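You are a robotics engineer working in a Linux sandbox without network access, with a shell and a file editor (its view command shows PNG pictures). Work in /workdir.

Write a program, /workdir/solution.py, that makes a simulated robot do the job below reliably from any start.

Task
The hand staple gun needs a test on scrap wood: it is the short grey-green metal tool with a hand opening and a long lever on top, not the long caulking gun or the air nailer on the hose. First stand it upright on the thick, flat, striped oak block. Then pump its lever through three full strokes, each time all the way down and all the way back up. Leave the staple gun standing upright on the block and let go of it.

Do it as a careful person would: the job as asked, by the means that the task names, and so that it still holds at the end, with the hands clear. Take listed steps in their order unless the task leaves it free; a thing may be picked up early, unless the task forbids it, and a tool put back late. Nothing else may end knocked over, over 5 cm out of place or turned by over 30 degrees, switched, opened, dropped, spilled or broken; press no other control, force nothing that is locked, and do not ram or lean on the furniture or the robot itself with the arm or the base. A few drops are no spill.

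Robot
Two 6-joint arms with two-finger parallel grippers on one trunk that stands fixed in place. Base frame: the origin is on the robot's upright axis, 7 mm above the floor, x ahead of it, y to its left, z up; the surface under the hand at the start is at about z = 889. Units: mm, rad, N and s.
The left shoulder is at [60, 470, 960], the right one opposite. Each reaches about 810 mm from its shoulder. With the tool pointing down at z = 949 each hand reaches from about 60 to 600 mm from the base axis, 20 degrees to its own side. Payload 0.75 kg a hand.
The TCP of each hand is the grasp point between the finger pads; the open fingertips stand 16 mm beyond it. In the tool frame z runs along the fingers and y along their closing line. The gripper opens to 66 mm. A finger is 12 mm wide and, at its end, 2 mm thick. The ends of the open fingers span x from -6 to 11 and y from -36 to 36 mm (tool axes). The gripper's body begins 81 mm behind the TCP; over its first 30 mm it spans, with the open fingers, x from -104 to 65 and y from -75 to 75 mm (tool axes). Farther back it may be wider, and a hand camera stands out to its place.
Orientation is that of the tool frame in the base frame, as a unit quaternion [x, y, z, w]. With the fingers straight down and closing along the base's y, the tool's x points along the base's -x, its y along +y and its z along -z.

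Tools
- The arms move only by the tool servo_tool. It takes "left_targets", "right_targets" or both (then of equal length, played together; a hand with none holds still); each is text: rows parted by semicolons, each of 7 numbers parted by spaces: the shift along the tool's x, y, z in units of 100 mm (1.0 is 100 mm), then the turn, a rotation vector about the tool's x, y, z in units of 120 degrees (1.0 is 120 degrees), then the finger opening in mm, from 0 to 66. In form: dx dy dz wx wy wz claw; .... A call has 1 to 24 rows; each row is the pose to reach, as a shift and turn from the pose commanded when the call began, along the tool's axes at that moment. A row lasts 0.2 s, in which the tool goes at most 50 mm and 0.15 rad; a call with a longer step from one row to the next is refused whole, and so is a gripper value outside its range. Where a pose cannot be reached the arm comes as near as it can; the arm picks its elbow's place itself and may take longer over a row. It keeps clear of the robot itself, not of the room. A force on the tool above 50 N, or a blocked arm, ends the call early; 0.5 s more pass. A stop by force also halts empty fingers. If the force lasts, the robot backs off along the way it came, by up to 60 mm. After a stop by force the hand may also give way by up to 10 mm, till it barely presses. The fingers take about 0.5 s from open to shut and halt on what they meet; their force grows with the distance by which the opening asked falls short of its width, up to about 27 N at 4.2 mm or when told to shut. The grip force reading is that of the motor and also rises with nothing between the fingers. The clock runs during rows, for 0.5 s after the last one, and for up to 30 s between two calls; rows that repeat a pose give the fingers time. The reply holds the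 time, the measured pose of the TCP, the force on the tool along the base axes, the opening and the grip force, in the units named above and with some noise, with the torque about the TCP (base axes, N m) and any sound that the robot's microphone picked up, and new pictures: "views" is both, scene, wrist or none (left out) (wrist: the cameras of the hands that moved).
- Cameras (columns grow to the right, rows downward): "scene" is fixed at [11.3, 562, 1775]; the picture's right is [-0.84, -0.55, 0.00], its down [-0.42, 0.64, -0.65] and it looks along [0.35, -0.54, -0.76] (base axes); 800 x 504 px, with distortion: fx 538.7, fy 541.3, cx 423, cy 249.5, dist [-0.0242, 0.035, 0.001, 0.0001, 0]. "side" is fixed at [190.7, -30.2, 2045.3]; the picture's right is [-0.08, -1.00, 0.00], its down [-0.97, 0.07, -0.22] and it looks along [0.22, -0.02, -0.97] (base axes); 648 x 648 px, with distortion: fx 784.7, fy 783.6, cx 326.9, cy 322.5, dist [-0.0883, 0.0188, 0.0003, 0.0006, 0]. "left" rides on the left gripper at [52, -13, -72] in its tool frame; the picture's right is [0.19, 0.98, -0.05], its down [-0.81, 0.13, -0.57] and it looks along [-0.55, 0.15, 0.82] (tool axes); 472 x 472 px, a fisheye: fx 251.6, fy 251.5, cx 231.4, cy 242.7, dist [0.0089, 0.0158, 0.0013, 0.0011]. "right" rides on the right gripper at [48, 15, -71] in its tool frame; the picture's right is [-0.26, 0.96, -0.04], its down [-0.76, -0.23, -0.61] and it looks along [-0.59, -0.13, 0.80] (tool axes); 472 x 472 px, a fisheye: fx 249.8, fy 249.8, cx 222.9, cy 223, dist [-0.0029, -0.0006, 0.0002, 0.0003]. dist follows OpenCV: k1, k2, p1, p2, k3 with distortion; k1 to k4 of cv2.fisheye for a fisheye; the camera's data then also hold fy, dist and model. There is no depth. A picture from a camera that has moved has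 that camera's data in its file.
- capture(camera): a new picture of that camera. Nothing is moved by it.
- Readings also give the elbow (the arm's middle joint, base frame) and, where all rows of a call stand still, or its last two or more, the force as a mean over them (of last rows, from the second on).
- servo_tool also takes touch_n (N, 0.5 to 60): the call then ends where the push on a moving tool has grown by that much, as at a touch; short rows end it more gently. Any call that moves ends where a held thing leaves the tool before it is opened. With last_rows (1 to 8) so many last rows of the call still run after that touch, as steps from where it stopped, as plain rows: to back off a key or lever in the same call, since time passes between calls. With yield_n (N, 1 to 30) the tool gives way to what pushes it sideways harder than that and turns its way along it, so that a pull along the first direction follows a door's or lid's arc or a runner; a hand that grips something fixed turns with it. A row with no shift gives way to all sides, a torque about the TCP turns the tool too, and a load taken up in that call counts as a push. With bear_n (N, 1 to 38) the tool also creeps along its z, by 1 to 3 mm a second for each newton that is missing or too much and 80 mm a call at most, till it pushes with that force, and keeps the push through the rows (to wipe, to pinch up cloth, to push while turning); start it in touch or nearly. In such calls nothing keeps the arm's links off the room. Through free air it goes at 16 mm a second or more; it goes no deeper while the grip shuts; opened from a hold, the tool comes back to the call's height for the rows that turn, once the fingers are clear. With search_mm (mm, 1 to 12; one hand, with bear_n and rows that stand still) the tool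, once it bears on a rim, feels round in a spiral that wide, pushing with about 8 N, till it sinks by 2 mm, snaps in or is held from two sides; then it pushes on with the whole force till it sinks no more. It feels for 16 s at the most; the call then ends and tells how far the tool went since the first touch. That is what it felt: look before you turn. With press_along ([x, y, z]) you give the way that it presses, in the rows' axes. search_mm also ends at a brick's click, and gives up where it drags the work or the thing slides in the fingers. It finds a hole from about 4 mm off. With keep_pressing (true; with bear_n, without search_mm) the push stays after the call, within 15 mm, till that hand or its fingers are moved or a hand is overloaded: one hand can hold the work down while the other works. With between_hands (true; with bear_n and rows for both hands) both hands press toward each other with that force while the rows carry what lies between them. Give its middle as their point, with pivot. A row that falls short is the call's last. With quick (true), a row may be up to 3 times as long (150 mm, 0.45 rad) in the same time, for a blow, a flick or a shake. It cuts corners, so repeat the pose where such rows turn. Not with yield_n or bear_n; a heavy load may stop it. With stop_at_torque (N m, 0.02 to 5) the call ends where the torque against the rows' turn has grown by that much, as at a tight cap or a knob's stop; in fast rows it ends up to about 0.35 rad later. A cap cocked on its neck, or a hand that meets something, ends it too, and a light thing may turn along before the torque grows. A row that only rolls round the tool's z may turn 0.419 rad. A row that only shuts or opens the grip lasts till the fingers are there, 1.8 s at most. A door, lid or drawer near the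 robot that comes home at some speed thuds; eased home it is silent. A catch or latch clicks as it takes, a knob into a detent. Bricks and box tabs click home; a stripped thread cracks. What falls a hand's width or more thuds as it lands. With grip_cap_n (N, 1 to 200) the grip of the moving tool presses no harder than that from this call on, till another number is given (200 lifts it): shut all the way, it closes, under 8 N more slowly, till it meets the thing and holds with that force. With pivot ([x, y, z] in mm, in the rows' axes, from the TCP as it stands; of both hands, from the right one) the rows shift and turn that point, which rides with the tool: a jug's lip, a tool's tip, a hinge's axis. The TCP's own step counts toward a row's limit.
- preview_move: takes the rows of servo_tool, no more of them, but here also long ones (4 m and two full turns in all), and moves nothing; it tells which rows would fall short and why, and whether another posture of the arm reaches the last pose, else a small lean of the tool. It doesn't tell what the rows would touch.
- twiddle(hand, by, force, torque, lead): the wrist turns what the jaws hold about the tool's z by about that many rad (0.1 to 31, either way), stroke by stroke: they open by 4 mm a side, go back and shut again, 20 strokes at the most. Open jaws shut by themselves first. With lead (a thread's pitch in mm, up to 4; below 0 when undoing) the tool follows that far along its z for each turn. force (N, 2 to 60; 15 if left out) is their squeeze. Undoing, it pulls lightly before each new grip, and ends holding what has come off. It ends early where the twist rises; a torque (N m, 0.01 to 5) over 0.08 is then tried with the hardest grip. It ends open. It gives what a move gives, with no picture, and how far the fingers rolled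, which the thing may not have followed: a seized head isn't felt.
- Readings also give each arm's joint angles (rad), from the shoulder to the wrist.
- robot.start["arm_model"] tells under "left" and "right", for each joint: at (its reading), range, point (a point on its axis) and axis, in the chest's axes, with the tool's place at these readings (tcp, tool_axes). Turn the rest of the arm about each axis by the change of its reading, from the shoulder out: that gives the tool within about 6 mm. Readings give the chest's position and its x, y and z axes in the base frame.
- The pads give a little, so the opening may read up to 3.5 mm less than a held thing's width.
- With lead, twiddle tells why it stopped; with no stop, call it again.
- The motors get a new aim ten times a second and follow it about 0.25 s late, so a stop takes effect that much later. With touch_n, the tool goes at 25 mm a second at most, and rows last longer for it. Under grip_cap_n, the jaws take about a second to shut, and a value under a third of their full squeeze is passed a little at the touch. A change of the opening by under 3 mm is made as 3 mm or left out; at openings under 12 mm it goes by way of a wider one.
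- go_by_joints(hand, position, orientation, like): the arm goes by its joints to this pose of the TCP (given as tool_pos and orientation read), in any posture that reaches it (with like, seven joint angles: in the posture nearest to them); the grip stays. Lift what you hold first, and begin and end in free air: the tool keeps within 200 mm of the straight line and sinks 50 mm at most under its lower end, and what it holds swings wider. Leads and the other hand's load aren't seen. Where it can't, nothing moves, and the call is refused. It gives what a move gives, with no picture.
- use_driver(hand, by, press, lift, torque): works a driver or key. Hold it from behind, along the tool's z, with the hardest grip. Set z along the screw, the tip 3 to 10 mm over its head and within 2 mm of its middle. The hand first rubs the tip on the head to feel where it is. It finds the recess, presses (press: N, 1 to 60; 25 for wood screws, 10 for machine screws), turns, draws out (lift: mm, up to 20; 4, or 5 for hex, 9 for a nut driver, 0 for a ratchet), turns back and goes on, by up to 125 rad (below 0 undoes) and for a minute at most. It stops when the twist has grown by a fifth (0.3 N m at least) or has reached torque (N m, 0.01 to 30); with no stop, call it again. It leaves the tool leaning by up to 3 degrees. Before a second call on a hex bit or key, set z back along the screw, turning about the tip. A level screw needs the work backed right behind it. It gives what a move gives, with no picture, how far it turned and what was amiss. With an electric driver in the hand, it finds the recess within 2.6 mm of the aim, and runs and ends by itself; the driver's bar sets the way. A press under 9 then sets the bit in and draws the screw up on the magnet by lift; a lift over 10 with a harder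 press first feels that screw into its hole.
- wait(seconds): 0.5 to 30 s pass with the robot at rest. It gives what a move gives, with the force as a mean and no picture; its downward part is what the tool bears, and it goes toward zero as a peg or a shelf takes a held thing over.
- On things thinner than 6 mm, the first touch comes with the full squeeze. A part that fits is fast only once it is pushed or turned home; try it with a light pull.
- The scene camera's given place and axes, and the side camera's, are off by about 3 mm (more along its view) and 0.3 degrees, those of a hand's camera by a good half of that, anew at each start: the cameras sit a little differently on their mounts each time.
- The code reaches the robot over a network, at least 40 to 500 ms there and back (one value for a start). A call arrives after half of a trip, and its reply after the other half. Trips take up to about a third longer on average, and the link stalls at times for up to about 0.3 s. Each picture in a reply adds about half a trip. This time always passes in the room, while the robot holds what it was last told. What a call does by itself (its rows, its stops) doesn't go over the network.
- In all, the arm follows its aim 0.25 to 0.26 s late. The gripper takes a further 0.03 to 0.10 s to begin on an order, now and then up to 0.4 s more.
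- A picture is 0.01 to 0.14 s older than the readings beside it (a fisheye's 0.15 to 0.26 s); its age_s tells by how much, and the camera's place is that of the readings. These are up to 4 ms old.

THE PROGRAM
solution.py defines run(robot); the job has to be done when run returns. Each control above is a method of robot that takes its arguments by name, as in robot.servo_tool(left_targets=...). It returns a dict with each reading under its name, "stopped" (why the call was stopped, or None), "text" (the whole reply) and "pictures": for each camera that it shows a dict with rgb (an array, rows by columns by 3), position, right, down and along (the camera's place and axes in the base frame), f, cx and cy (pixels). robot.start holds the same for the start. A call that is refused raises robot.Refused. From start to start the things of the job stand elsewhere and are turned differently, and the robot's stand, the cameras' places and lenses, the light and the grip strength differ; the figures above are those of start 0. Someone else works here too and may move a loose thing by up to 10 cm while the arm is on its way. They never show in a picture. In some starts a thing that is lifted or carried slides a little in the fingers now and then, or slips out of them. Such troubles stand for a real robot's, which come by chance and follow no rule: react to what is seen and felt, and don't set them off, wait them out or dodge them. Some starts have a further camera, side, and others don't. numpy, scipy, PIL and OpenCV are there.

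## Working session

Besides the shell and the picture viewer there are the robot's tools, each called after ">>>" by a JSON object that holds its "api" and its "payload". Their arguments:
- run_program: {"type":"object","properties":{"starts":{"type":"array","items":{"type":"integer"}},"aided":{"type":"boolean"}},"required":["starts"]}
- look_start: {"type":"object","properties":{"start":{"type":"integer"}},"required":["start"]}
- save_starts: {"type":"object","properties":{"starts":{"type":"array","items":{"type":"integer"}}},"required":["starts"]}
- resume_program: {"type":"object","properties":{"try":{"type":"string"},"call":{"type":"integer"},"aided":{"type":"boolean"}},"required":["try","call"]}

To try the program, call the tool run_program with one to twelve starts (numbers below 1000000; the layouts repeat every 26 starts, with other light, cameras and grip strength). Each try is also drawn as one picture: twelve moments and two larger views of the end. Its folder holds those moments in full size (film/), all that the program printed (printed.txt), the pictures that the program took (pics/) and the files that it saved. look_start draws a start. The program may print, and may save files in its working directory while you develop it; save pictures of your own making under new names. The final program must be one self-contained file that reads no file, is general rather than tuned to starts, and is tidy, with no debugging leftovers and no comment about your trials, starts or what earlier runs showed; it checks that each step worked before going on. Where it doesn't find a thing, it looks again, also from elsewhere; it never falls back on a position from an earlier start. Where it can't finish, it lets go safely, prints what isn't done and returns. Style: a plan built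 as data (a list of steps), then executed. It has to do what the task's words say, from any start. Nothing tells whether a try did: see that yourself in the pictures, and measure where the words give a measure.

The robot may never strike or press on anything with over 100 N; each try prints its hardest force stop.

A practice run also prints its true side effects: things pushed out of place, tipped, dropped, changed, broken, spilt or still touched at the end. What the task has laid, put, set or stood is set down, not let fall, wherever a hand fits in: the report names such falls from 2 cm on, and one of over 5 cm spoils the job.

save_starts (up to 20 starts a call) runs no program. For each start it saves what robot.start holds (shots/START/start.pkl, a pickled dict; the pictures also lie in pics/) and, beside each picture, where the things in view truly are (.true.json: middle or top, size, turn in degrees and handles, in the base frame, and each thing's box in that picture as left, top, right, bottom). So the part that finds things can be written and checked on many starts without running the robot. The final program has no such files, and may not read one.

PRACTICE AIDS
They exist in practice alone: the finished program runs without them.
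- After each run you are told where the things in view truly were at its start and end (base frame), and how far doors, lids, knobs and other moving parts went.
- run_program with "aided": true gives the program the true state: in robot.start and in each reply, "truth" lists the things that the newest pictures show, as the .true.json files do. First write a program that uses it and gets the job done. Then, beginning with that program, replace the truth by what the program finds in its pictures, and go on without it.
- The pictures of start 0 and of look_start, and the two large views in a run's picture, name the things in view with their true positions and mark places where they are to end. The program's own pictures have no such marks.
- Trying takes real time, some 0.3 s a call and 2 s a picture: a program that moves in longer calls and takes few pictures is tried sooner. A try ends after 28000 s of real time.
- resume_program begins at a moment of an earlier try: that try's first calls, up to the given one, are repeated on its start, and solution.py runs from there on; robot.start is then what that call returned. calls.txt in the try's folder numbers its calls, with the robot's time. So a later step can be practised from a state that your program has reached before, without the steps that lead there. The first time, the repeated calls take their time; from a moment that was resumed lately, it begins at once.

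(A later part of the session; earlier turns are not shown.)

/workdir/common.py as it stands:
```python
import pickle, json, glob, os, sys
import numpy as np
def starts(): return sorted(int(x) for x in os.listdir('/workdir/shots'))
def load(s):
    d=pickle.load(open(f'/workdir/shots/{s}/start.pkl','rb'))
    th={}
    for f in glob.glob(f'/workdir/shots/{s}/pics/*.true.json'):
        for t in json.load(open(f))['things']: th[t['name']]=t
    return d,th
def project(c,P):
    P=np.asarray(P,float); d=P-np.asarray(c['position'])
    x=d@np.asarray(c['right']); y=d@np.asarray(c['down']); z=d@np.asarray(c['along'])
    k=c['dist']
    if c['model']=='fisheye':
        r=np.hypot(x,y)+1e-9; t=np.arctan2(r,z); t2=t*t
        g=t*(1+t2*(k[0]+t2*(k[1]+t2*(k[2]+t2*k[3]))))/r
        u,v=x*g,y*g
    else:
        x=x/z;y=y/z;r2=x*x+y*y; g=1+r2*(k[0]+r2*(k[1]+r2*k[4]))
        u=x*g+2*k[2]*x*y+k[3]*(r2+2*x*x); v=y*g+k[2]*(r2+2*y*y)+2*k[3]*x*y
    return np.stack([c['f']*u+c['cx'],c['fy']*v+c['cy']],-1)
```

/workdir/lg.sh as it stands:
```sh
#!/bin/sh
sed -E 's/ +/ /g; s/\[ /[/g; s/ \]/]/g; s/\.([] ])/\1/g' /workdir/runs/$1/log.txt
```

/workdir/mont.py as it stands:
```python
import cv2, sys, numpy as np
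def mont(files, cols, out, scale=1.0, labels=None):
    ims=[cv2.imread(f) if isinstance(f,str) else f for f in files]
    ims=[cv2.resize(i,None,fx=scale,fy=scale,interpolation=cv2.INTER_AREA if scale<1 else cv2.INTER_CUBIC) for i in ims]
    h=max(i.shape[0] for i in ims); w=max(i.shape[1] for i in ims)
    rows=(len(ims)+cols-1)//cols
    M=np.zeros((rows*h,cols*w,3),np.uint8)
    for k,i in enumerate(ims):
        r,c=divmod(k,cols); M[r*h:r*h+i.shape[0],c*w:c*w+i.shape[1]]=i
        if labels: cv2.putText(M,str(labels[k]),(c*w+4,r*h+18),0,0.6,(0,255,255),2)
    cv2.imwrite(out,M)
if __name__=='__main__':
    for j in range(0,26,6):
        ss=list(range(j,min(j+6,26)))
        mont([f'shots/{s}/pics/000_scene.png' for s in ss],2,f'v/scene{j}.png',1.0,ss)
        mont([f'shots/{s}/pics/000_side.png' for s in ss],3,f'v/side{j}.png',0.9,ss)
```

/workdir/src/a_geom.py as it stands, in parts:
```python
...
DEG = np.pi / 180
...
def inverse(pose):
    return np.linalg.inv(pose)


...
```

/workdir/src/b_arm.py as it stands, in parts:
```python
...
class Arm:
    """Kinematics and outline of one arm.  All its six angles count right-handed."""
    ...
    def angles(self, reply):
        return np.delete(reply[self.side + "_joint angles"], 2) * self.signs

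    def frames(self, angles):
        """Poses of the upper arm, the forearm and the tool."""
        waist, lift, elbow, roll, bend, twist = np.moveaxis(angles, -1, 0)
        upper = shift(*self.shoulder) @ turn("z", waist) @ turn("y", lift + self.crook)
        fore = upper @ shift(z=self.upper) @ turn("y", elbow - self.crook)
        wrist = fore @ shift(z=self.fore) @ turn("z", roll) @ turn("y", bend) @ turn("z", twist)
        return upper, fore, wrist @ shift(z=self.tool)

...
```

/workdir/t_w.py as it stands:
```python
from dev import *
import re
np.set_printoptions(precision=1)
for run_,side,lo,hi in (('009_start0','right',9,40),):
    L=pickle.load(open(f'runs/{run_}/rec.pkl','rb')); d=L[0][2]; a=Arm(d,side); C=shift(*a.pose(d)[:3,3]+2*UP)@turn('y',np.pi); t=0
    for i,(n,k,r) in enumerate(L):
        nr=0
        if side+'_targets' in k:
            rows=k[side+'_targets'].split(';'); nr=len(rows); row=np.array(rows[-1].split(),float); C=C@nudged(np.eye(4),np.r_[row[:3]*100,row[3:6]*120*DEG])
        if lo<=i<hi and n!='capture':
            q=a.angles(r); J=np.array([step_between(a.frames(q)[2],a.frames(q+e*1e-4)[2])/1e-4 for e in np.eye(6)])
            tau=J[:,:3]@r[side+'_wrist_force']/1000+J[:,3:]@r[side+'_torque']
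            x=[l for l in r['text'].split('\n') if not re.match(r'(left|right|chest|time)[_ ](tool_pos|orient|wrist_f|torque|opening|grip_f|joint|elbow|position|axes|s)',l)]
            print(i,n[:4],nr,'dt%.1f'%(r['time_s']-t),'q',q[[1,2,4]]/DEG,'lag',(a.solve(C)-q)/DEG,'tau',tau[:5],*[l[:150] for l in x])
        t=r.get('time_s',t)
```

```bash
cd /workdir && sed -i "s/(('008_start0','right',9,40),('008_start19','left',9,36))/(('009_start0','right',9,40),)/" t_w.py && python t_w.py | sed -E 's/ +/ /g'
```

```text
9 serv 24 dt34.5 q [23.7 39.7 58.9] lag [ 0.3 -0.1 -0.6 0.1 -0.6 0.1] tau [ 0.6 3.3 6.7 -0.2 5.8]
10 serv 12 dt3.1 q [46.8 24.7 36.1] lag [ 0.3 -1.2 1.3 0.7 -1.4 -0.3] tau [1.3 1.4 3.6 0.1 3.8]
11 wait 0 dt1.1 q [47. 24.4 36.1] lag [ 0.1 -1.4 1.6 0.7 -1.4 -0.3] tau [1.2 0.9 3.4 0.1 3.8] left_mean force: [0.6, 1.41, -8.01] right_mean force: [-19.56, -22.33, -8.98]
16 serv 8 dt3.7 q [52.7 25.1 46.1] lag [-0. -1.1 0.9 0.4 -0.8 -0.4] tau [1.9 2.2 4.6 0.2 4.6]
17 serv 1 dt0.8 q [53.4 24. 46.2] lag [-0.2 -1.6 2. 0.7 -1.4 -0.6] tau [2.3 1.6 4. 0.3 4.4]
18 wait 0 dt1.2 q [53.5 23.9 46.2] lag [-0.2 -1.7 2.1 0.7 -1.4 -0.6] tau [2.3 2. 4.1 0.3 4.3] left_mean force: [0.32, 1.33, -7.97] right_mean force: [-22.55, -22.82, -6.97]
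23 serv 3 dt2.6 q [51.4 39.4 35.8] lag [ 0. -3.2 0.7 0.3 -0.6 0.1] tau [-1.6 -0.5 -5.3 -0. -4.6]
24 serv 2 dt1.1 q [50.4 38.6 36.2] lag [ 0.1 -3.6 -0. 0.3 -0.2 -0. ] tau [-0.3 6.3 4. -0.3 1.2]
25 serv 1 dt0.9 q [49.9 37.8 36.9] lag [ 0.2 -3.7 0.5 1.1 -0.6 -0.8] tau [-0.7 6.5 4.1 -0.4 1.2]
26 serv 1 dt0.9 q [49.2 38.5 36.2] lag [ 0.2 -3.5 1. 1.2 -0.7 -1. ] tau [-3.1 0.5 -4.8 -0.3 -4.7]
27 serv 1 dt0.8 q [49. 39.2 35.8] lag [ 0.2 -3.2 0.9 0.6 -0.3 -0.6] tau [-2.5 1.2 -3.9 -0. -4.2]
28 serv 1 dt0.9 q [49. 39.5 36.2] lag [ 0.2 -2.8 0.4 0.7 -0.4 -0.3] tau [-1. 3.1 1.4 -0.3 -0.1]
29 serv 3 dt1.5 q [49. 39.5 36.2] lag [ 0.2 -2.8 0.4 0.7 -0.4 -0.6] tau [-0.3 -0.1 -0.4 -0. -0.4] left_mean force: [0.95, 1.25, -8.01] right_mean force: [1.99, 1.43, -1.38]
30 serv 1 dt0.8 q [48.9 38.1 38.6] lag [ 0.2 -2.2 -1.4 0.5 -0.3 -0.1] tau [ 1.6 8.9 9.6 -0.4 5.7]
31 serv 1 dt0.9 q [48.9 35.9 39.2] lag [ 0.2 -1.6 -1.2 0.8 -0.6 -0.3] tau [ 0.8 4.3 5.8 -0.3 4.2]
32 serv 1 dt0.9 q [49.4 35.9 39. ] lag [ 0.1 -2. -0.1 1. -1.2 -0.5] tau [ 1.7 6.5 8.3 -0.2 5.6]
33 serv 1 dt0.9 q [49.4 35.9 38.8] lag [ 0. -2.2 0.7 0.8 -1.4 -0.1] tau [-0.3 0.5 -0.4 -0.1 -0.5]
34 serv 1 dt0.8 q [49.5 38.6 36.6] lag [-0.2 -2.8 0.1 0.4 -0.3 -0.1] tau [-1.7 -0.5 -4.5 -0.2 -4. ]
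35 serv 1 dt0.9 q [49.4 37.6 39.1] lag [-0.1 -2.7 -1.3 0.4 -0.5 0.2] tau [ 1.7 9.5 9.6 -0.3 5.5]
36 serv 1 dt1.0 q [49.3 35.4 39.5] lag [ 0.1 -2.2 -0.8 0.7 -1. -0.2] tau [ 2.1 7.2 8. -0.2 5.2]
37 serv 1 dt0.8 q [49.4 36.7 38. ] lag [ 0.2 -2.6 -0.5 0.5 -0.5 -0. ] tau [-0.9 1.9 -1.2 -0.2 -1.8]
38 wait 0 dt1.2 q [49.4 36.7 37.9] lag [ 0.2 -2.6 -0.5 0.5 -0.4 -0. ] tau [-1.3 2.5 -1. -0.3 -1.8] left_mean force: [0.78, 1.37, -7.78] right_mean force: [15.24, 15.39, -0.39]
```

```bash
cd /workdir && cat > exp/e6.py <<'E'
def run(robot):
    import pickle
    out=[]; d=robot.start
    for side,sg in (('left',1),('right',-1)):
        a=Arm(d,side)
        for base in ([-10*sg,0,70,0,75,0],[-10*sg,25,45,15,55,0],[-10*sg,38,26,0,35,0]):
            q=np.array(base)*DEG; C=a.frames(q)[2]
            r=robot.go_by_joints(hand=side,position=C[:3,3].tolist(),orientation=Rotation.from_matrix(C[:3,:3]).as_quat().tolist())
            out.append((side,'abs',q.copy(),a.angles(r),a.angles(robot.wait(seconds=1.5)),r[side+'_wrist_force'],r[side+'_torque']))
            if side=='left' and base[1]==0: print(robot.preview_move(left_targets='-5 0 0 0 0 0 66')['text'][:600])
            for j in ([1],[2],[4],[0,3,5]):
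                for dq in (-6,-2,6,2):
                    q0=q.copy(); q[j]+=dq*DEG; P=a.frames(np.linspace(q0,q,6)[1:])[2]; rel=inverse(C)@P; C=P[-1]
                    rows=np.c_[rel[:,:3,3]/100,Rotation.from_matrix(rel[:,:3,:3]).as_rotvec()/(120*DEG),np.full(len(rel),66)]
                    r=robot.servo_tool(**{side+'_targets':';'.join(' '.join('%.6f'%v for v in row) for row in rows)})
                    r2=robot.wait(seconds=1.5)
                    out.append((side,f'{j[0]}{dq:+d}',q.copy(),a.angles(r),a.angles(r2),r2[side+'_wrist_force'],r2[side+'_torque']))
            r=robot.go_by_joints(hand=side,position=C[:3,3].tolist(),orientation=Rotation.from_matrix(C[:3,:3]).as_quat().tolist())
            out.append((side,'abs',q.copy(),a.angles(r),a.angles(robot.wait(seconds=1.5)),r[side+'_wrist_force'],r[side+'_torque']))
    pickle.dump(out,open('id.pkl','wb'))
E
cat src/a_geom.py src/b_arm.py src/c_vision.py exp/e6.py > solution.py
```

```text
(no output)
```

>>> {"api": "run_program", "payload": {"starts": [19,12], "aided": true}}

```text
start 19: the program ran to its end; ended at 422 s after 217 calls; force stops 0; side effects: none; picture: runs/010_start19/film.png
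truly, at the start (base frame, mm): staple gun middle [538.0, 74.0, 862.0], turned -11.0 degrees; oak worktop offcut middle [448.0, -239.0, 825.0], turned -105.0 degrees; staple gun lever middle [513.0, 79.0, 935.0], turned to -0.0 degrees (shut 0.0, open 24.0); nailer safety nose middle [601.0, -210.0, 836.0], slid to -0.0 (shut 0.0, open 8.0); nailer magazine middle [620.0, -340.0, 845.0], slid to 0.0 (shut 0.0, open 105.0)
truly, at the end (base frame, mm): staple gun middle [538.0, 74.0, 862.0], turned -11.0 degrees; oak worktop offcut middle [448.0, -239.0, 825.0], turned -105.0 degrees; staple gun lever middle [513.0, 79.0, 935.0], turned to -0.0 degrees (shut 0.0, open 24.0); safety valve ring middle [935.0, -344.0, 1036.0], slid to -0.0 (shut 0.0, open 7.0); pressure regulator middle [944.0, -522.0, 1093.0], turned to 0.0 degrees (shut 0.0, open 250.0); compressor switch middle [932.0, -602.0, 1105.0], turned to -25.0 degrees (shut -25.0, open 25.0); air compressor middle [1050.0, -481.0, 1028.0], turned -96.0 degrees; nailer magazine catch middle [650.0, -404.0, 845.0], slid to -0.0 (shut 0.0, open 3.0); brad nailer middle [683.0, -312.0, 836.0], turned 176.0 degrees; air coupler collar middle [704.0, -426.0, 836.0], slid to -0.0 (shut 0.0, open 6.0); nailer trigger middle [690.0, -277.0, 836.0], slid to -0.0 (shut 0.0, open 7.0); air hose coupler middle [703.0, -439.0, 836.0], turned 98.0 degrees; nailer magazine middle [620.0, -340.0, 845.0], slid to 0.0 (shut 0.0, open 105.0); iron heat dial middle [994.0, 257.0, 883.0], turned to 0.0 degrees (shut 0.0, open 270.0); nozzle cap middle [584.0, 337.0, 833.0], turned -8.0 degrees; plywood shelf middle [729.0, 109.0, 864.0], turned -96.0 degrees
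truly, parts that move: staple gun lever turns from 0 (shut) to 24 (open) degrees: -0 at the start, -0 to -0 on the way, -0 at the end; nailer safety nose slides from 0 (shut) to 8 (open) mm: -0 at the start, -0 to -0 on the way, -0 at the end; nailer magazine slides from 0 (shut) to 105 (open) mm: 0 at the start, 0 to 0 on the way, 0 at the end; caulking gun trigger turns from 0 (shut) to 24 (open) degrees: -0 at the start, -0 to -0 on the way, -0 at the end; iron heat dial turns from 0 (shut) to 270 (open) degrees: 0 at the start, 0 to 0 on the way, 0 at the end; nailer magazine catch slides from 0 (shut) to 3 (open) mm: -0 at the start, -0 to -0 on the way, -0 at the end; air coupler collar slides from 0 (shut) to 6 (open) mm: -0 at the start, -0 to -0 on the way, -0 at the end; nailer trigger slides from 0 (shut) to 7 (open) mm: -0 at the start, -0 to -0 on the way, -0 at the end
left hand would fall short: row 1 (row 1: the arm is stretched; short by 420.0 mm and 0.0 rad; no clear posture reaches the last pose from here)

start 12: the program ran to its end; ended at 447 s after 217 calls; force stops 0; side effects: none; picture: runs/010_start12/film.png
truly, at the start (base frame, mm): staple gun middle [616.0, 242.0, 927.0], turned 108.0 degrees; oak worktop offcut middle [483.0, -125.0, 887.0], turned 53.0 degrees; staple gun lever middle [625.0, 214.0, 1007.0], turned to -0.0 degrees (shut 0.0, open 24.0)
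truly, at the end (base frame, mm): staple gun middle [616.0, 242.0, 927.0], turned 108.0 degrees; oak worktop offcut middle [483.0, -125.0, 887.0], turned 53.0 degrees; staple gun lever middle [625.0, 214.0, 1007.0], turned to -0.0 degrees (shut 0.0, open 24.0); safety valve ring middle [1028.0, -324.0, 1118.0], slid to -0.0 (shut 0.0, open 7.0); nailer magazine catch middle [716.0, -400.0, 908.0], slid to -0.0 (shut 0.0, open 3.0); nailer magazine middle [681.0, -330.0, 908.0], slid to 0.0 (shut 0.0, open 115.0); plywood shelf middle [772.0, 230.0, 924.0], turned -53.0 degrees; pressure regulator middle [1044.0, -520.0, 1181.0], turned to 0.0 degrees (shut 0.0, open 250.0); brad nailer middle [749.0, -297.0, 898.0], turned 179.0 degrees; air coupler collar middle [776.0, -422.0, 898.0], slid to -0.0 (shut 0.0, open 6.0); nailer trigger middle [755.0, -259.0, 898.0], slid to -0.0 (shut 0.0, open 7.0); air hose coupler middle [775.0, -436.0, 898.0], turned 98.0 degrees; nozzle cap middle [611.0, 411.0, 895.0], turned -10.0 degrees; compressor switch middle [1033.0, -608.0, 1195.0], turned to -25.0 degrees (shut -25.0, open 25.0); nailer safety nose middle [656.0, -188.0, 898.0], slid to -0.0 (shut 0.0, open 8.0); air hose middle [794.0, -627.0, 926.0]
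truly, parts that move: staple gun lever turns from 0 (shut) to 24 (open) degrees: -0 at the start, -0 to -0 on the way, -0 at the end; caulking gun trigger turns from 0 (shut) to 24 (open) degrees: -0 at the start, -0 to -0 on the way, -0 at the end; iron heat dial turns from 0 (shut) to 270 (open) degrees: 0 at the start, 0 to 0 on the way, 0 at the end; nailer magazine slides from 0 (shut) to 115 (open) mm: 0 at the start, 0 to 0 on the way, 0 at the end; nailer magazine catch slides from 0 (shut) to 3 (open) mm: -0 at the start, -0 to -0 on the way, -0 at the end; nailer safety nose slides from 0 (shut) to 8 (open) mm: -0 at the start, -0 to -0 on the way, -0 at the end; air coupler collar slides from 0 (shut) to 6 (open) mm: -0 at the start, -0 to -0 on the way, -0 at the end; nailer trigger slides from 0 (shut) to 7 (open) mm: -0 at the start, -0 to -0 on the way, -0 at the end
left hand would fall short: row 1 (row 1: the arm is stretched; short by 421.0 mm and 0.0 rad; no clear posture reaches the last pose from here)
```

```bash
cd /workdir && cat > t_w.py <<'E'
from dev import *
L=pickle.load(open('runs/010_start19/id.pkl','rb'))
for side,tag,q,m1,m2,F,T in L[:18]+L[36:54]:
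    print(tag,'lag',(q-m2)/DEG,'creep',np.abs(m2-m1).max().round(3),np.round(F).astype(int),T)
E
python t_w.py | sed -E 's/ +/ /g'
```

```text
abs lag [ 0.2 -1.89 -0.3 0.11 -0. 0.17] creep 0.004 [17 -4 12] [0.03, 0.42, 0.03]
1-6 lag [ 0.03 -2.22 -0.07 0.17 -0.57 -0.17] creep 0.001 [ 5 -3 -5] [0.01, -0.27, 0.09]
1-2 lag [ 0.03 -1.93 -0.07 0.11 -0.52 0. ] creep 0.003 [ 8 -1 3] [-0.02, 0.11, 0.01]
1+6 lag [ 0.03 -0.11 -0.3 0. -0.17 0. ] creep 0.002 [-5 0 -3] [0.1, -0.14, 0.05]
1+2 lag [ 0.03 -0.11 -0.3 0. -0.17 0. ] creep 0.0 [-7 1 -4] [-0.09, -0.08, 0.02]
2-6 lag [ 0.03 -0.17 -0.8 0. -0.29 0. ] creep 0.002 [-13 2 -12] [0.04, 0.09, 0.04]
2-2 lag [ 0.03 -0.17 -0.51 -0.11 -0.17 0. ] creep 0.004 [-7 2 -4] [-0.08, 0.44, -0.05]
2+6 lag [ 0.03 -0.17 -0.01 -0.11 -0. 0. ] creep 0.0 [0 0 5] [-0.12, -0.09, -0.05]
2+2 lag [ 0.03 -0.17 -0.02 0. -0.11 0. ] creep 0.0 [ 2 -1 5] [-0.1, -0.18, 0.02]
4-6 lag [ 0.03 -0.17 -0.19 0. -0.9 0. ] creep 0.0 [-7 1 -2] [-0.03, 0.49, -0.02]
4-2 lag [ 0.03 -0.17 -0.19 0. -0.38 0. ] creep 0.002 [-1 0 5] [0.17, 0.41, 0.04]
4+6 lag [ 0.03 -0.17 -0.42 -0.11 0.29 0. ] creep 0.0 [-3 2 -2] [-0.17, -0.37, -0.07]
4+2 lag [ 0.03 -0.17 -0.42 -0.11 -0. 0. ] creep 0.0 [-12 2 -10] [-0.01, -0.42, 0.0]
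0-6 lag [-0.3 -0.29 -0.42 0.02 -0.17 -0.5 ] creep 0.002 [-2 2 0] [0.2, 0.2, -0.03]
0-2 lag [-0.12 -0.29 -0.42 -0.38 -0.11 -0.09] creep 0.0 [0 2 2] [0.26, 0.4, -0.03]
0+6 lag [ 0.09 -0.29 -0.47 0.01 -0.29 -0.11] creep 0.002 [ 1 -1 5] [0.14, 0.33, 0.01]
0+2 lag [ 0.03 -0.29 -0.47 0.29 -0.11 -0.17] creep 0.001 [ 0 -1 4] [0.01, 0.44, -0.02]
abs lag [ 0.03 -0.29 -0.47 0.29 -0.11 -0.17] creep 0.0 [ 0 -1 4] [-0.03, 0.48, 0.04]
abs lag [ 0.08 -0.1 -1.22 0.17 -0.29 0. ] creep 0.004 [-24 4 -12] [0.1, 0.43, 0.03]
1-6 lag [ 0.08 -2.72 -0.53 -0.11 -0.29 0. ] creep 0.011 [22 -5 10] [0.17, 0.4, 0.07]
1-2 lag [ 0.08 -3. 0.1 0.29 -0.58 -0.29] creep 0.002 [18 -4 4] [-0.01, -0.42, 0.06]
1+6 lag [ 0.08 -0.38 -0.53 0.17 -0.29 -0.29] creep 0.006 [-27 4 -15] [0.0, -0.41, 0.02]
1+2 lag [ 0.03 0.13 -1.67 0.17 0.62 -0.11] creep 0.001 [-23 4 -12] [-0.02, -0.12, 0.01]
2-6 lag [ 0.03 -1.59 2.01 -0.17 -1.61 0.17] creep 0.007 [-17 4 -9] [-0.08, -0.41, -0.03]
2-2 lag [ 0.03 -2.22 -1.6 -0.17 0.39 0.17] creep 0.005 [26 -5 9] [0.03, 0.47, -0.02]
2+6 lag [ 0.03 -2.28 -0.12 -0.17 -0.29 0.11] creep 0.002 [23 -4 8] [0.04, 0.13, 0.03]
2+2 lag [ 0.03 -2.39 -0.53 -0.17 -0.18 0.11] creep 0.0 [19 -2 7] [0.04, 0.4, 0.01]
4-6 lag [ 0.03 -2.39 -0.13 -0.17 -0.62 0.17] creep 0.002 [26 -5 11] [0.06, 0.45, 0.02]
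4-2 lag [ 0.03 -2.28 0.39 -0.17 -0.79 0.17] creep 0.002 [23 -4 11] [0.13, 0.46, 0.01]
4+6 lag [ 0.03 -2.39 -0.01 -0.29 -0.58 0.17] creep 0.014 [26 -4 11] [0.06, 0.48, -0.05]
4+2 lag [ 0.03 -2.39 -0.7 -0.52 0.22 0.17] creep 0.0 [-5 1 -9] [-0.16, -0.38, -0.06]
0-6 lag [-0.07 -2.51 -1.39 -0.39 0.39 -0.1 ] creep 0.007 [34 -8 12] [0.14, 0.44, 0.0]
0-2 lag [-0.18 -2.51 -1.22 -0.21 0.39 0.02] creep 0.0 [-2 1 -8] [-0.05, -0.41, 0.1]
0+6 lag [ 0.2 -2.39 0.22 0.01 -0.52 0.12] creep 0.001 [ 7 -3 1] [-0.11, 0.18, -0.04]
0+2 lag [ 0.2 -2.39 -0.87 -0.17 0.11 0.11] creep 0.0 [17 -4 5] [0.03, 0.06, 0.02]
abs lag [ 0.2 -2.39 -0.87 -0.17 0.11 0.11] creep 0.0 [18 -4 4] [0.05, 0.06, 0.0]
```

```bash
cd /workdir
cat > t_w.py <<'E'
from dev import *
np.set_printoptions(precision=1)
for s in (19,12):
    L=pickle.load(open(f'runs/010_start{s}/id.pkl','rb')); d,_=load(s); print(len(L))
    for b in range(0,len(L),18):
        a=Arm(d,L[b][0]); o=[]
        for side,tag,q,m1,m2,F,T in L[b:b+18]:
            C,M=a.frames(q)[2],a.frames(m2)[2]
            o.append('%s:%.0f/%.1f'%(tag,C[2,3]-M[2,3],(q-m2)[1]/DEG))
        print(s,side[0],*o[:13])
E
python t_w.py
```

```text
108
19 l abs:17/-1.9 1-6:19/-2.2 1-2:16/-1.9 1+6:3/-0.1 1+2:3/-0.1 2-6:8/-0.2 2-2:5/-0.2 2+6:1/-0.2 2+2:2/-0.2 4-6:5/-0.2 4-2:4/-0.2 4+6:4/-0.2 4+2:4/-0.2
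19 l abs:10/-0.1 1-6:34/-2.9 1-2:33/-2.8 1+6:6/-0.1 1+2:7/-0.2 2-6:10/-0.6 2-2:12/-0.7 2+6:7/-0.7 2+2:9/-0.7 4-6:11/-0.7 4-2:11/-0.7 4+6:10/-0.7 4+2:10/-0.7
19 l abs:12/-0.1 1-6:37/-2.7 1-2:36/-3.0 1+6:10/-0.4 1+2:10/0.1 2-6:9/-1.6 2-2:38/-2.2 2+6:30/-2.3 2+2:34/-2.4 4-6:33/-2.4 4-2:28/-2.3 4+6:32/-2.4 4+2:34/-2.4
19 r abs:21/-2.0 1-6:17/-1.7 1-2:16/-1.7 1+6:3/0.0 1+2:4/-0.1 2-6:7/-0.3 2-2:9/-0.4 2+6:5/-0.4 2+2:4/-0.4 4-6:7/-0.4 4-2:6/-0.4 4+6:6/-0.4 4+2:6/-0.4
19 r abs:12/-0.3 1-6:29/-2.4 1-2:31/-2.6 1+6:8/-0.4 1+2:6/-0.2 2-6:13/-0.4 2-2:13/-0.7 2+6:12/-0.9 2+2:10/-0.9 4-6:15/-0.9 4-2:14/-0.9 4+6:12/-0.9 4+2:13/-0.9
19 r abs:14/-0.5 1-6:33/-2.7 1-2:32/-2.4 1+6:9/-0.4 1+2:10/-0.6 2-6:17/-0.4 2-2:13/-1.3 2+6:31/-2.1 2+2:34/-2.3 4-6:32/-2.3 4-2:30/-2.3 4+6:32/-2.3 4+2:27/-2.1
108
12 l abs:17/-2.1 1-6:18/-2.2 1-2:16/-2.0 1+6:3/-0.2 1+2:2/-0.1 2-6:6/-0.3 2-2:10/-0.3 2+6:4/-0.4 2+2:4/-0.4 4-6:5/-0.4 4-2:5/-0.4 4+6:4/-0.4 4+2:4/-0.4
12 l abs:11/-0.2 1-6:32/-2.9 1-2:28/-2.6 1+6:5/-0.4 1+2:9/-0.5 2-6:8/-0.8 2-2:15/-0.9 2+6:9/-0.8 2+2:8/-0.8 4-6:13/-0.8 4-2:11/-0.8 4+6:10/-0.8 4+2:11/-0.8
12 l abs:12/-0.3 1-6:39/-3.4 1-2:37/-3.2 1+6:9/0.4 1+2:10/-0.3 2-6:15/-1.8 2-2:32/-1.8 2+6:23/-1.2 2+2:20/-1.1 4-6:21/-1.2 4-2:17/-1.1 4+6:17/-1.1 4+2:20/-1.1
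12 r abs:7/-0.3 1-6:15/-1.7 1-2:16/-1.8 1+6:2/0.1 1+2:4/0.0 2-6:8/-0.2 2-2:7/-0.3 2+6:2/-0.4 2+2:3/-0.4 4-6:5/-0.4 4-2:5/-0.4 4+6:5/-0.4 4+2:6/-0.4
12 r abs:10/-0.4 1-6:30/-2.6 1-2:29/-2.6 1+6:6/0.0 1+2:4/-0.2 2-6:9/-1.1 2-2:18/-1.0 2+6:15/-1.4 2+2:16/-1.5 4-6:19/-1.5 4-2:19/-1.5 4+6:15/-1.5 4+2:17/-1.5
12 r abs:12/-0.8 1-6:36/-2.7 1-2:41/-3.4 1+6:11/-1.0 1+2:11/-0.9 2-6:18/-1.2 2-2:20/-1.2 2+6:17/-1.3 2+2:16/-1.2 4-6:15/-1.3 4-2:16/-1.3 4+6:14/-1.4 4+2:24/-1.3
```

```bash
cd /workdir && ./lg.sh 008_start8 | sed -E 's/gap 66.[0-9]//; s/ sup .*skew/ skew/' | awk '$1>=24' | cut -c1-150; ./lg.sh 008_start1 | tail -8 | cut -c1-150
```

```text
24 mv l [560.2 189 935.9] lead [2 -0.4 9.6 -0.3 -1.3 0.1] F [-0.4 -0.1 -3.2] gap 22.9 | T [573 178 879] y133.0 t0 lev -0.0
25 mv l [560.3 189 935.9] lead [5.5 -1.2 24.3 -0.8 -2.9 0.3] F [-5 -0.1 -8.5] gap 22.9 | T [573 178 879] y133.0 t0 lev -0.0
26 mv l [562.8 190.8 936.3] lead [6.3 -3.9 38.5 -1.9 -4 0] F [-0.5 2.5 -14.2] gap 22.9 | T [576 180 880] y134.0 t1 lev -0.0
27 mv l [562.7 188 941.8] lead [4.7 -5.6 47.2 -2.5 -4.9 -0.3] F [3.5 -1 -18] gap 22.9 | T [576 177 885] y134.0 t1 lev -0.0
28 mv l [562.6 185.6 947.6] lead [4 -2.6 47.2 -2.5 -4.7 0.1] F [7.9 -2.9 -16.7] gap 22.9 | T [577 173 892] y133.0 t2 lev -0.0
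29 mv l [563.2 186.2 953.3] lead [2.7 -0.2 41.4 -2.3 -3.8 0.2] F [17.3 -5.8 -17.3] gap 22.9 | T [578 174 898] y133.0 t2 lev -0.0
30 mv l [562.1 189 949.7] lead [2.6 -0.6 39.3 -2.1 -3.8 0.1] F [11.6 -6.5 -16.9] gap 22.9 | T [576 177 894] y134.0 t2 lev -0.0
35 look [576.1 174.2 843] y134.5 r-1.2 p1.5 err [-1.7 -3.6 4.5] 0.5 skew [-7.9 -11.2 2.5 1.7 0.1 -1.7] | T [576 178 893] y134.0 t2 lev -0.0
36 mv l [545 174.3 951.3] lead [0.7 -4.2 35.5 -1.7 -3.4 -0.3] F [11.5 -5.5 -15] gap 22.9 | T [561 161 895] y128.0 t2 lev -0.0
37 mv l [516.2 145 946.9] lead [-0.1 -4.2 35.4 -2 -3.1 -0.3] F [16.8 -7.7 -16.3] gap 22.9 | T [530 131 890] y121.0 t1 lev -0.0
38 mv l [496.5 111.2 956.3] lead [4 -4.8 26.1 -1.7 -2.6 -0.1] F [-7.8 5.7 -10.2] gap 22.9 | T [510 96 899] y117.0 t1 lev -0.0
39 mv l [496.7 68.8 990.9] lead [3.8 -3.8 18 -1.5 -1.4 0.1] F [-14.2 11 -6.6] gap 22.9 | T [511 53 934] y115.0 t1 lev -0.0
40 mv l [492.7 29.4 982] lead [3.5 -4.4 19 -1.5 -1.5 -0.1] F [-14.6 11.9 -5.3] gap 22.9 | T [505 14 924] y112.0 t1 lev -0.0
41 mv l [493.2 -10.6 981.5] lead [1 -5.9 20.4 -1.8 -1.5 -0.1] F [-15.9 13.4 -6.6] gap 22.9 | T [506 -27 923] y110.0 t0 lev -0.0
42 mv l [488.8 -54.8 980.5] lead [2.2 -4.3 22.9 -2.3 -1.4 -0.3] F [-18.1 14.9 -6.9] gap 22.9 | T [501 -71 922] y107.0 t0 lev -0.0
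43 mv l [490.7 -81.5 980.4] lead [0.8 -3.4 25.5 -2.3 -1.3 0.2] F [-19.5 17.3 -6.7] gap 22.9 | T [502 -99 921] y105.0 t1 lev -0.0
44 mv l [488.7 -106.9 980.6] lead [1 -4.6 28 -2.3 -1.6 0.1] F [-21.4 21 -7.4] gap 22.9 | T [500 -124 921] y103.0 t1 lev -0.0
45 mv l [490.1 -137.4 981.8] lead [-0.7 -2.7 29 -2.8 -1.4 0.3] F [-24.8 24.4 -7.6] gap 22.9 | T [503 -155 922] y102.0 t0 lev -0.0
45 STEP set_down [492.2 -154.3 863.7 101.3] cpu 32
50 look [501.4 -158.8 875.3] y101.2 r-0.8 p1.3 err [-2.5 -2.7 7.8] -0.8 skew [-8.3 -5 -1.4 2 -2 -1.1] | T [503 -155 922] y102.0 t0 lev -0.0
51 mv l [490.3 -135.9 971.4] lead [-3.9 -1.7 34.3 -2.5 -0.9 -0] F [25.6 -21.4 -3.6] gap 22.9 | T [498 -154 916] y102.0 t0 lev -0.0
52 mv l [487.1 -135.1 971.5] lead [-3.8 -1.8 39.3 -2.6 -1.3 0] F [3.5 -3.1 -8.6] gap 22.9 | T [495 -153 916] y102.0 t0 lev -0.0
53 mv l [486.6 -135.3 971.7] lead [-3.3 -1.7 44.2 -3 -2.1 -0.1] F [0 1.4 -9.6] gap 22.9 | T [494 -153 916] y102.0 t0 lev -0.0
54 mv l [486.1 -135.5 971.8] lead [-1.6 -1.3 52 -3.4 -2.7 -0.2] F [2.5 -0.1 -11.6] gap 22.9 | T [494 -153 916] y102.0 t0 lev -0.0
55 mv l [486.5 -136.3 981.3] lead [0.1 0.2 50.2 -3.7 -2.7 0] F [-11.4 10.7 -12.9] gap 22.9 | T [495 -154 925] y102.0 t0 lev -0.0
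56 mv l [485 -136 974.6] lead [2.3 1.1 51.9 -4.1 -2.6 0.7] F [19.7 -19.6 -7.4] gap 22.9 | T [493 -154 919] y102.0 t1 lev -0.0
56 STEP lower [487.2 -135.2 966.4 -78.3] cpu 33
57 mv l [487.2 -135.9 971.4] lead [2.2 1.8 50.2 -3.6 -2.4 0.8] F [26.5 -27.1 -6.5] gap 22.9 | T [495 -154 916] y102.0 t0 lev -0.0
58 mv l [487.6 -135.7 971.3] lead [1.8 2.3 45.3 -2.9 -2.2 0.8] F [6.7 -9 -9.8] gap 22.8 | T [495 -153 916] y102.0 t0 lev -0.0
59 mv l [487.6 -135.1 971.4] lead [1.5 2.1 40.2 -2.4 -2 0.6] F [24.4 -24.5 -7.1] gap 22.9 | T [495 -153 916] y102.0 t0 lev -0.0
60 mv l [487.7 -134.9 971.2] lead [1 1.8 35.4 -2.2 -1.7 0.3] F [20.1 -19.5 -6.1] gap 22.8 | T [495 -152 916] y102.0 t0 lev 0.0
61 mv l [487.7 -134.8 971.1] lead [0.6 1.3 30.5 -1.9 -1.5 0] F [10 -11.9 -6] gap 22.8 | T [495 -152 916] y102.0 t0 lev -0.0
62 mv l [487.5 -134.8 971.2] lead [0.3 0.9 25.4 -1.6 -1.2 -0.2] F [20.4 -20.9 -0.7] gap 22.8 | T [495 -152 916] y102.0 t0 lev -0.0
63 mv l [487.3 -134.7 971.1] lead [0.3 0.3 20.5 -1.4 -0.9 -0.3] F [-9.6 8.3 -3.4] gap 22.8 | T [495 -152 916] y102.0 t0 lev 0.1
68 look [494 -152.2 865.6] y102.2 r0.4 p-0.4 err [-0.6 -0.5 4] 0.2 skew [-5.2 -4.4 -2.7 1.9 -0.7 -0.9] | T [495 -152 916] y102.0 t0 lev 0.0
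68 STEP let_go cpu 33
69 mv l [488.2 -133.9 971.1] lead [2.3 0.3 19 -1.4 -1.1 0.3] F [-8.9 5.9 -3.7] gap 65.7 | T [495 -152 916] y102.0 t0 lev -0.0
70 mv l [489.1 -134.9 1000.4] lead [1.4 1.2 14.7 -1 -1 0.2] F [-14.6 13.3 -2.4] gap 65.7 | T [495 -152 916] y102.0 t0 lev -0.0
71 mv l [495.2 -137.3 1103.4] lead [-5.6 4.6 40.4 -2.6 -2.3 0.2] F [3.2 -2.3 -6.6] gap 65.7 | T [495 -152 916] y102.0 t0 lev -0.0
76 look [494.8 -152.4 863.7] y102.1 r0.0 p0.0 err [-0.2 -0.4 2.1] 0.1 skew [-5.6 -4.4 -4.6 1.3 -0.8 -0.7] | T [495 -152 916] y102.0 t0 lev -0.0
76 STEP reach_lever cpu 34
76 STEP withdraw cpu 34
77 mv l [490.3 -130.2 1161.2] lead [-1.8 -1.5 5.1 -0.6 -0.4 -0.1] F [-17.5 16.7 -5.5] gap 65.7 | T [495 -152 916] y102.0 t0 lev -0.0
78 mv l [497.2 -139.3 1116.3] lead [-5 1.8 23.2 -1.6 -1.3 0.1] F [15.6 -13.5 1.1] gap 65.7 | T [495 -152 916] y102.0 t0 lev -0.0
80 mv l [314.3 390.5 1307.9] lead [-4.4 -0.5 -0 0.7 -0.7 -0.1] F [7.8 -2 13.5] gap 65.7 | T [495 -152 916] y102.0 t0 lev -0.0
81 mv r [510.7 -218 1070.5] lead [-0.2 4.1 -0.8 0.2 -0.6 -0.1] F [-14.9 -9 -7.2]  | T [495 -152 916] y102.0 t0 lev -0.0
86 look [494.4 -151.4 863.7] y102.0 r0.0 p0.0 err [-0.6 0.6 2.1] 0.0 skew [-5 -1 6.9 -1.5 0.9 -0.5] | T [495 -152 916] y102.0 t0 lev -0.0
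87 mv r [508.8 -218 1073.6] lead [-0.2 4.1 -0.8 0.2 -0.6 -0.1] F [-11.4 -7.1 -3.9] gap 0.0 | T [495 -152 916] y102.0 t0 lev -0.0
88 mv r [510.9 -211.4 1040.1] lead [-1.1 2.7 4.9 0.7 -0.9 -0.1] F [16.4 9.1 9.2] gap 0.0 | T [495 -152 916] y102.0 t0 lev -0.0
89 mv r [509.1 -210.4 1042.2] lead [-0.2 0.2 8.4 0.7 -1.5 -0.1] F [10.5 6.9 4.2] gap 0.0 | T [495 -152 916] y102.0 t0 lev -0.0
90 mv r [510.9 -212.2 1042] lead [-1.1 -0.4 12.2 0.7 -2 -0.2] F [24.2 13.9 10.5] gap 0.0 | T [495 -152 916] y102.0 t0 lev -0.0
91 mv r [511 -212.6 1040.8] lead [-2.1 -0.7 17.1 0.8 -2.2 -0.3] F [30.2 16.5 11.4] gap 0.0 | T [495 -152 916] y102.0 t0 lev -0.0
92 mv r [509.1 -214 1044.1] lead [-2.2 0.2 21.8 1 -2.8 0.1] F [-2.1 -1 -9.8] gap 0.0 | T [495 -152 916] y102.0 t0 lev -0.0
97 look [494.5 -151.7 863.7] y102.0 r0.0 p0.0 err [-0.5 0.3 2.1] -0.0 skew [-4 -1.4 7.5 -1.4 1 -0.6] | T [495 -152 916] y102.0 t0 lev -0.0
97 STEP stroke cpu 35
98 mv r [509.9 -213.1 1036.4] lead [-2.2 0 15.9 0.8 -2.4 0.3] F [28.8 14.6 9.9] gap 0.0 | T [495 -152 916] y102.0 t0 lev -0.0
99 mv r [510 -213.1 1034] lead [-2.3 -0.1 12.5 0.7 -1.9 0.4] F [25.6 13.8 10.3] gap 0.0 | T [495 -152 916] y102.0 t0 lev -0.0
100 mv r [509.1 -213.3 1032.3] lead [-1.5 0 10.9 0.8 -1.5 0.1] F [5.5 3.1 -1] gap 0.0 | T [494 -152 916] y102.0 t0 lev -0.0
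101 mv r [509.4 -214.5 1028.9] lead [-1.1 1.3 2.2 0.6 -0.8 -0.2] F [23.4 12.8 14.7] gap 0.0 | T [494 -152 916] y102.0 t0 lev 1.7
102 mv r [510.2 -216 1023.4] lead [-1.4 4.1 -4.4 0.2 0.1 0.1] F [17.6 6.8 16.8] gap 0.0 | T [495 -152 916] y102.0 t0 lev 4.2
103 mv r [510.8 -216.7 1019.2] lead [-2 5.8 -12.3 -0.1 0.9 0.5] F [13.7 4.4 17.7] gap 0.0 | T [495 -151 916] y102.0 t0 lev 6.2
104 mv r [511 -216.6 1010.2] lead [-2.5 6.2 -15.4 -0.4 1.4 0.6] F [12.2 4 18.3] gap 0.0 | T [494 -150 916] y102.0 t0 lev 10.4
105 mv r [511.4 -217.7 1003.3] lead [-2.8 5.7 -20.5 -0.5 1.6 0.7] F [13.4 4.1 24.1] gap 0.0 | T [494 -150 916] y102.0 t0 lev 13.6
106 mv r [511.5 -218.2 994.4] lead [-3.2 4.5 -23.7 -0.8 2.3 0.7] F [16.6 7.1 27.3] gap 0.0 | T [494 -150 916] y102.0 t0 lev 17.9
107 mv r [511.5 -218.4 988.7] lead [-3.3 2.8 -30.1 -1.3 3 0.6] F [14.3 6.5 30.3] gap 0.0 | T [494 -150 916] y102.0 t0 lev 20.6
108 mv r [511.5 -218.6 982.8] lead [-3.5 1.1 -36.3 -1.8 3.6 0.5] F [13.4 7 32.9] gap 0.0 | T [494 -150 916] y102.0 t0 lev 23.4
109 mv r [511.5 -218.7 982.6] lead [-3.7 -0.4 -43.2 -2.4 4.2 0.3] F [-8.4 -3.9 27.7] gap 0.0 | T [494 -150 916] y102.0 t0 lev 23.5
114 look [493.9 -150.4 866.1] y102.1 r0.6 p-0.0 err [0.5 -0.3 4.6] 0.1 skew [-1.3 -2.2 7.5 -1.3 1.9 -0.1] | T [494 -150 916] y102.0 t0 lev 23.5
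115 mv r [509.4 -216.5 1040.8] lead [1 2.5 2.5 0.2 -0.7 0.1] F [-20.6 -12.6 -11.8] gap 0.0 | T [493 -152 916] y101.0 t0 lev -0.0
116 mv r [511.1 -214.3 1047.3] lead [-0.1 3.6 0.9 0.1 -0.7 -0.2] F [-23.8 -14.9 -12.8] gap 0.0 | T [493 -152 916] y101.0 t0 lev -0.0
121 look [493.2 -151.2 863.7] y101.2 r0.0 p-0.0 err [0.2 0.8 2.1] 0.2 skew [-3.8 -1.6 7.5 -1.4 0.9 -0.6] | T [493 -152 916] y101.0 t0 lev -0.0
121 STEP stroke cpu 36
122 mv r [508.6 -213.1 1029.6] lead [-1.1 3.9 1.8 0.6 -0.6 0.1] F [22.4 10.8 14.9] gap 0.0 | T [493 -151 916] y101.0 t0 lev 1.2
123 mv r [508.9 -214.5 1022.6] lead [-2.2 5.6 -3.2 0.6 -0.2 0.4] F [21.5 9.5 17.7] gap 0.0 | T [493 -150 916] y101.0 t0 lev 4.5
124 mv r [508.5 -214.5 1016.1] lead [-2.6 5.1 -8.8 0 0.7 0.3] F [8.9 3.4 14.3] gap 0.0 | T [493 -149 916] y101.0 t0 lev 7.7
125 mv r [508.4 -216 1009.1] lead [-2.4 4.4 -13.9 -0.4 1.4 0.3] F [19.8 8.9 21.5] gap 0.0 | T [492 -149 916] y101.0 t0 lev 11.1
126 mv r [508.4 -216.7 1005.4] lead [-1.9 3 -22.3 -1 1.9 0.3] F [13.9 6.4 23.4] gap 0.0 | T [492 -149 916] y101.0 t0 lev 12.8
127 mv r [509.1 -217.3 999.6] lead [-2 1.5 -28.6 -1.6 2.3 0.3] F [12.9 6.9 25.5] gap 0.0 | T [493 -149 916] y101.0 t0 lev 15.5
128 mv r [509.5 -217.9 991.7] lead [-2.4 -0 -32.8 -2 2.9 0.4] F [11.1 4.8 29.1] gap 0.0 | T [493 -149 916] y101.0 t0 lev 19.1
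129 mv r [509.3 -217.6 985.8] lead [-2.5 -2.3 -39 -2.4 3.5 0.3] F [9.4 5.4 30.9] gap 0.0 | T [493 -149 916] y101.0 t0 lev 21.9
130 !! SETBACK in drive the right arm was stopped: stopped in row 2 (right hand): the force on the tool passed its limit at 50 N (the readings are fro
130 mv r [509.3 -217.5 1000.8] lead [0 0 0 0 0 0] F [-12.1 -7.6 10.3] gap 1.1 | T [492 -147 916] y101.0 t0 lev 15.2
74 mv l [489.2 94.4 1000.6] lead [0.2 -2 17.2 -1.6 -1.5 -0] F [-25.4 23.3 -17.5] gap 24.0 | T [479 100 943] y-36.0 t1 lev -0.0
75 mv l [492.7 92.3 1009.4] lead [-0.4 -0.7 22 -2.1 -1.9 -0] F [-6.2 5.9 -8.9] gap 24.0 | T [483 97 951] y-36.0 t1 lev -0.0
76 mv l [491 93.3 1008] lead [-0.8 0 25.2 -2.4 -1.9 0.1] F [-17.7 15.3 -16.6] gap 24.0 | T [481 98 950] y-36.0 t1 lev -0.0
77 mv l [490.6 93 1011.6] lead [-0.8 1 24.8 -2.3 -1.8 0.2] F [-3.3 1.5 -7.7] gap 24.0 | T [481 97 953] y-36.0 t1 lev -0.0
82 look [483.6 96.6 892.7] y-36.1 r-0.3 p-0.9 err [2 0.4 -1.2] -0.1 sup sc0.86/68 si0.69/14 le0.87/47 ri0.81/65 blk 0.94 skew [1.8 2.3 -3.8 2.6 -1.8 0
83 mv l [489.7 92.4 1001.6] lead [-1 2.3 37.4 -2.6 -3 -0.3] F [25.8 -21.6 2.1] gap 24.0 | T [480 101 942] y-53.0 t0 lev -0.0
84 !! SETBACK in drive the left arm was stopped: stopped in row 1 (left hand): the force on the tool passed its limit at 50 N (the readings are from a
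84 mv l [490 94 1000.5] lead [0 0 0 0 0 0] F [-25.6 21.1 -14.8] gap 24.0 | T [481 103 942] y-53.0 t0 lev -0.0
```

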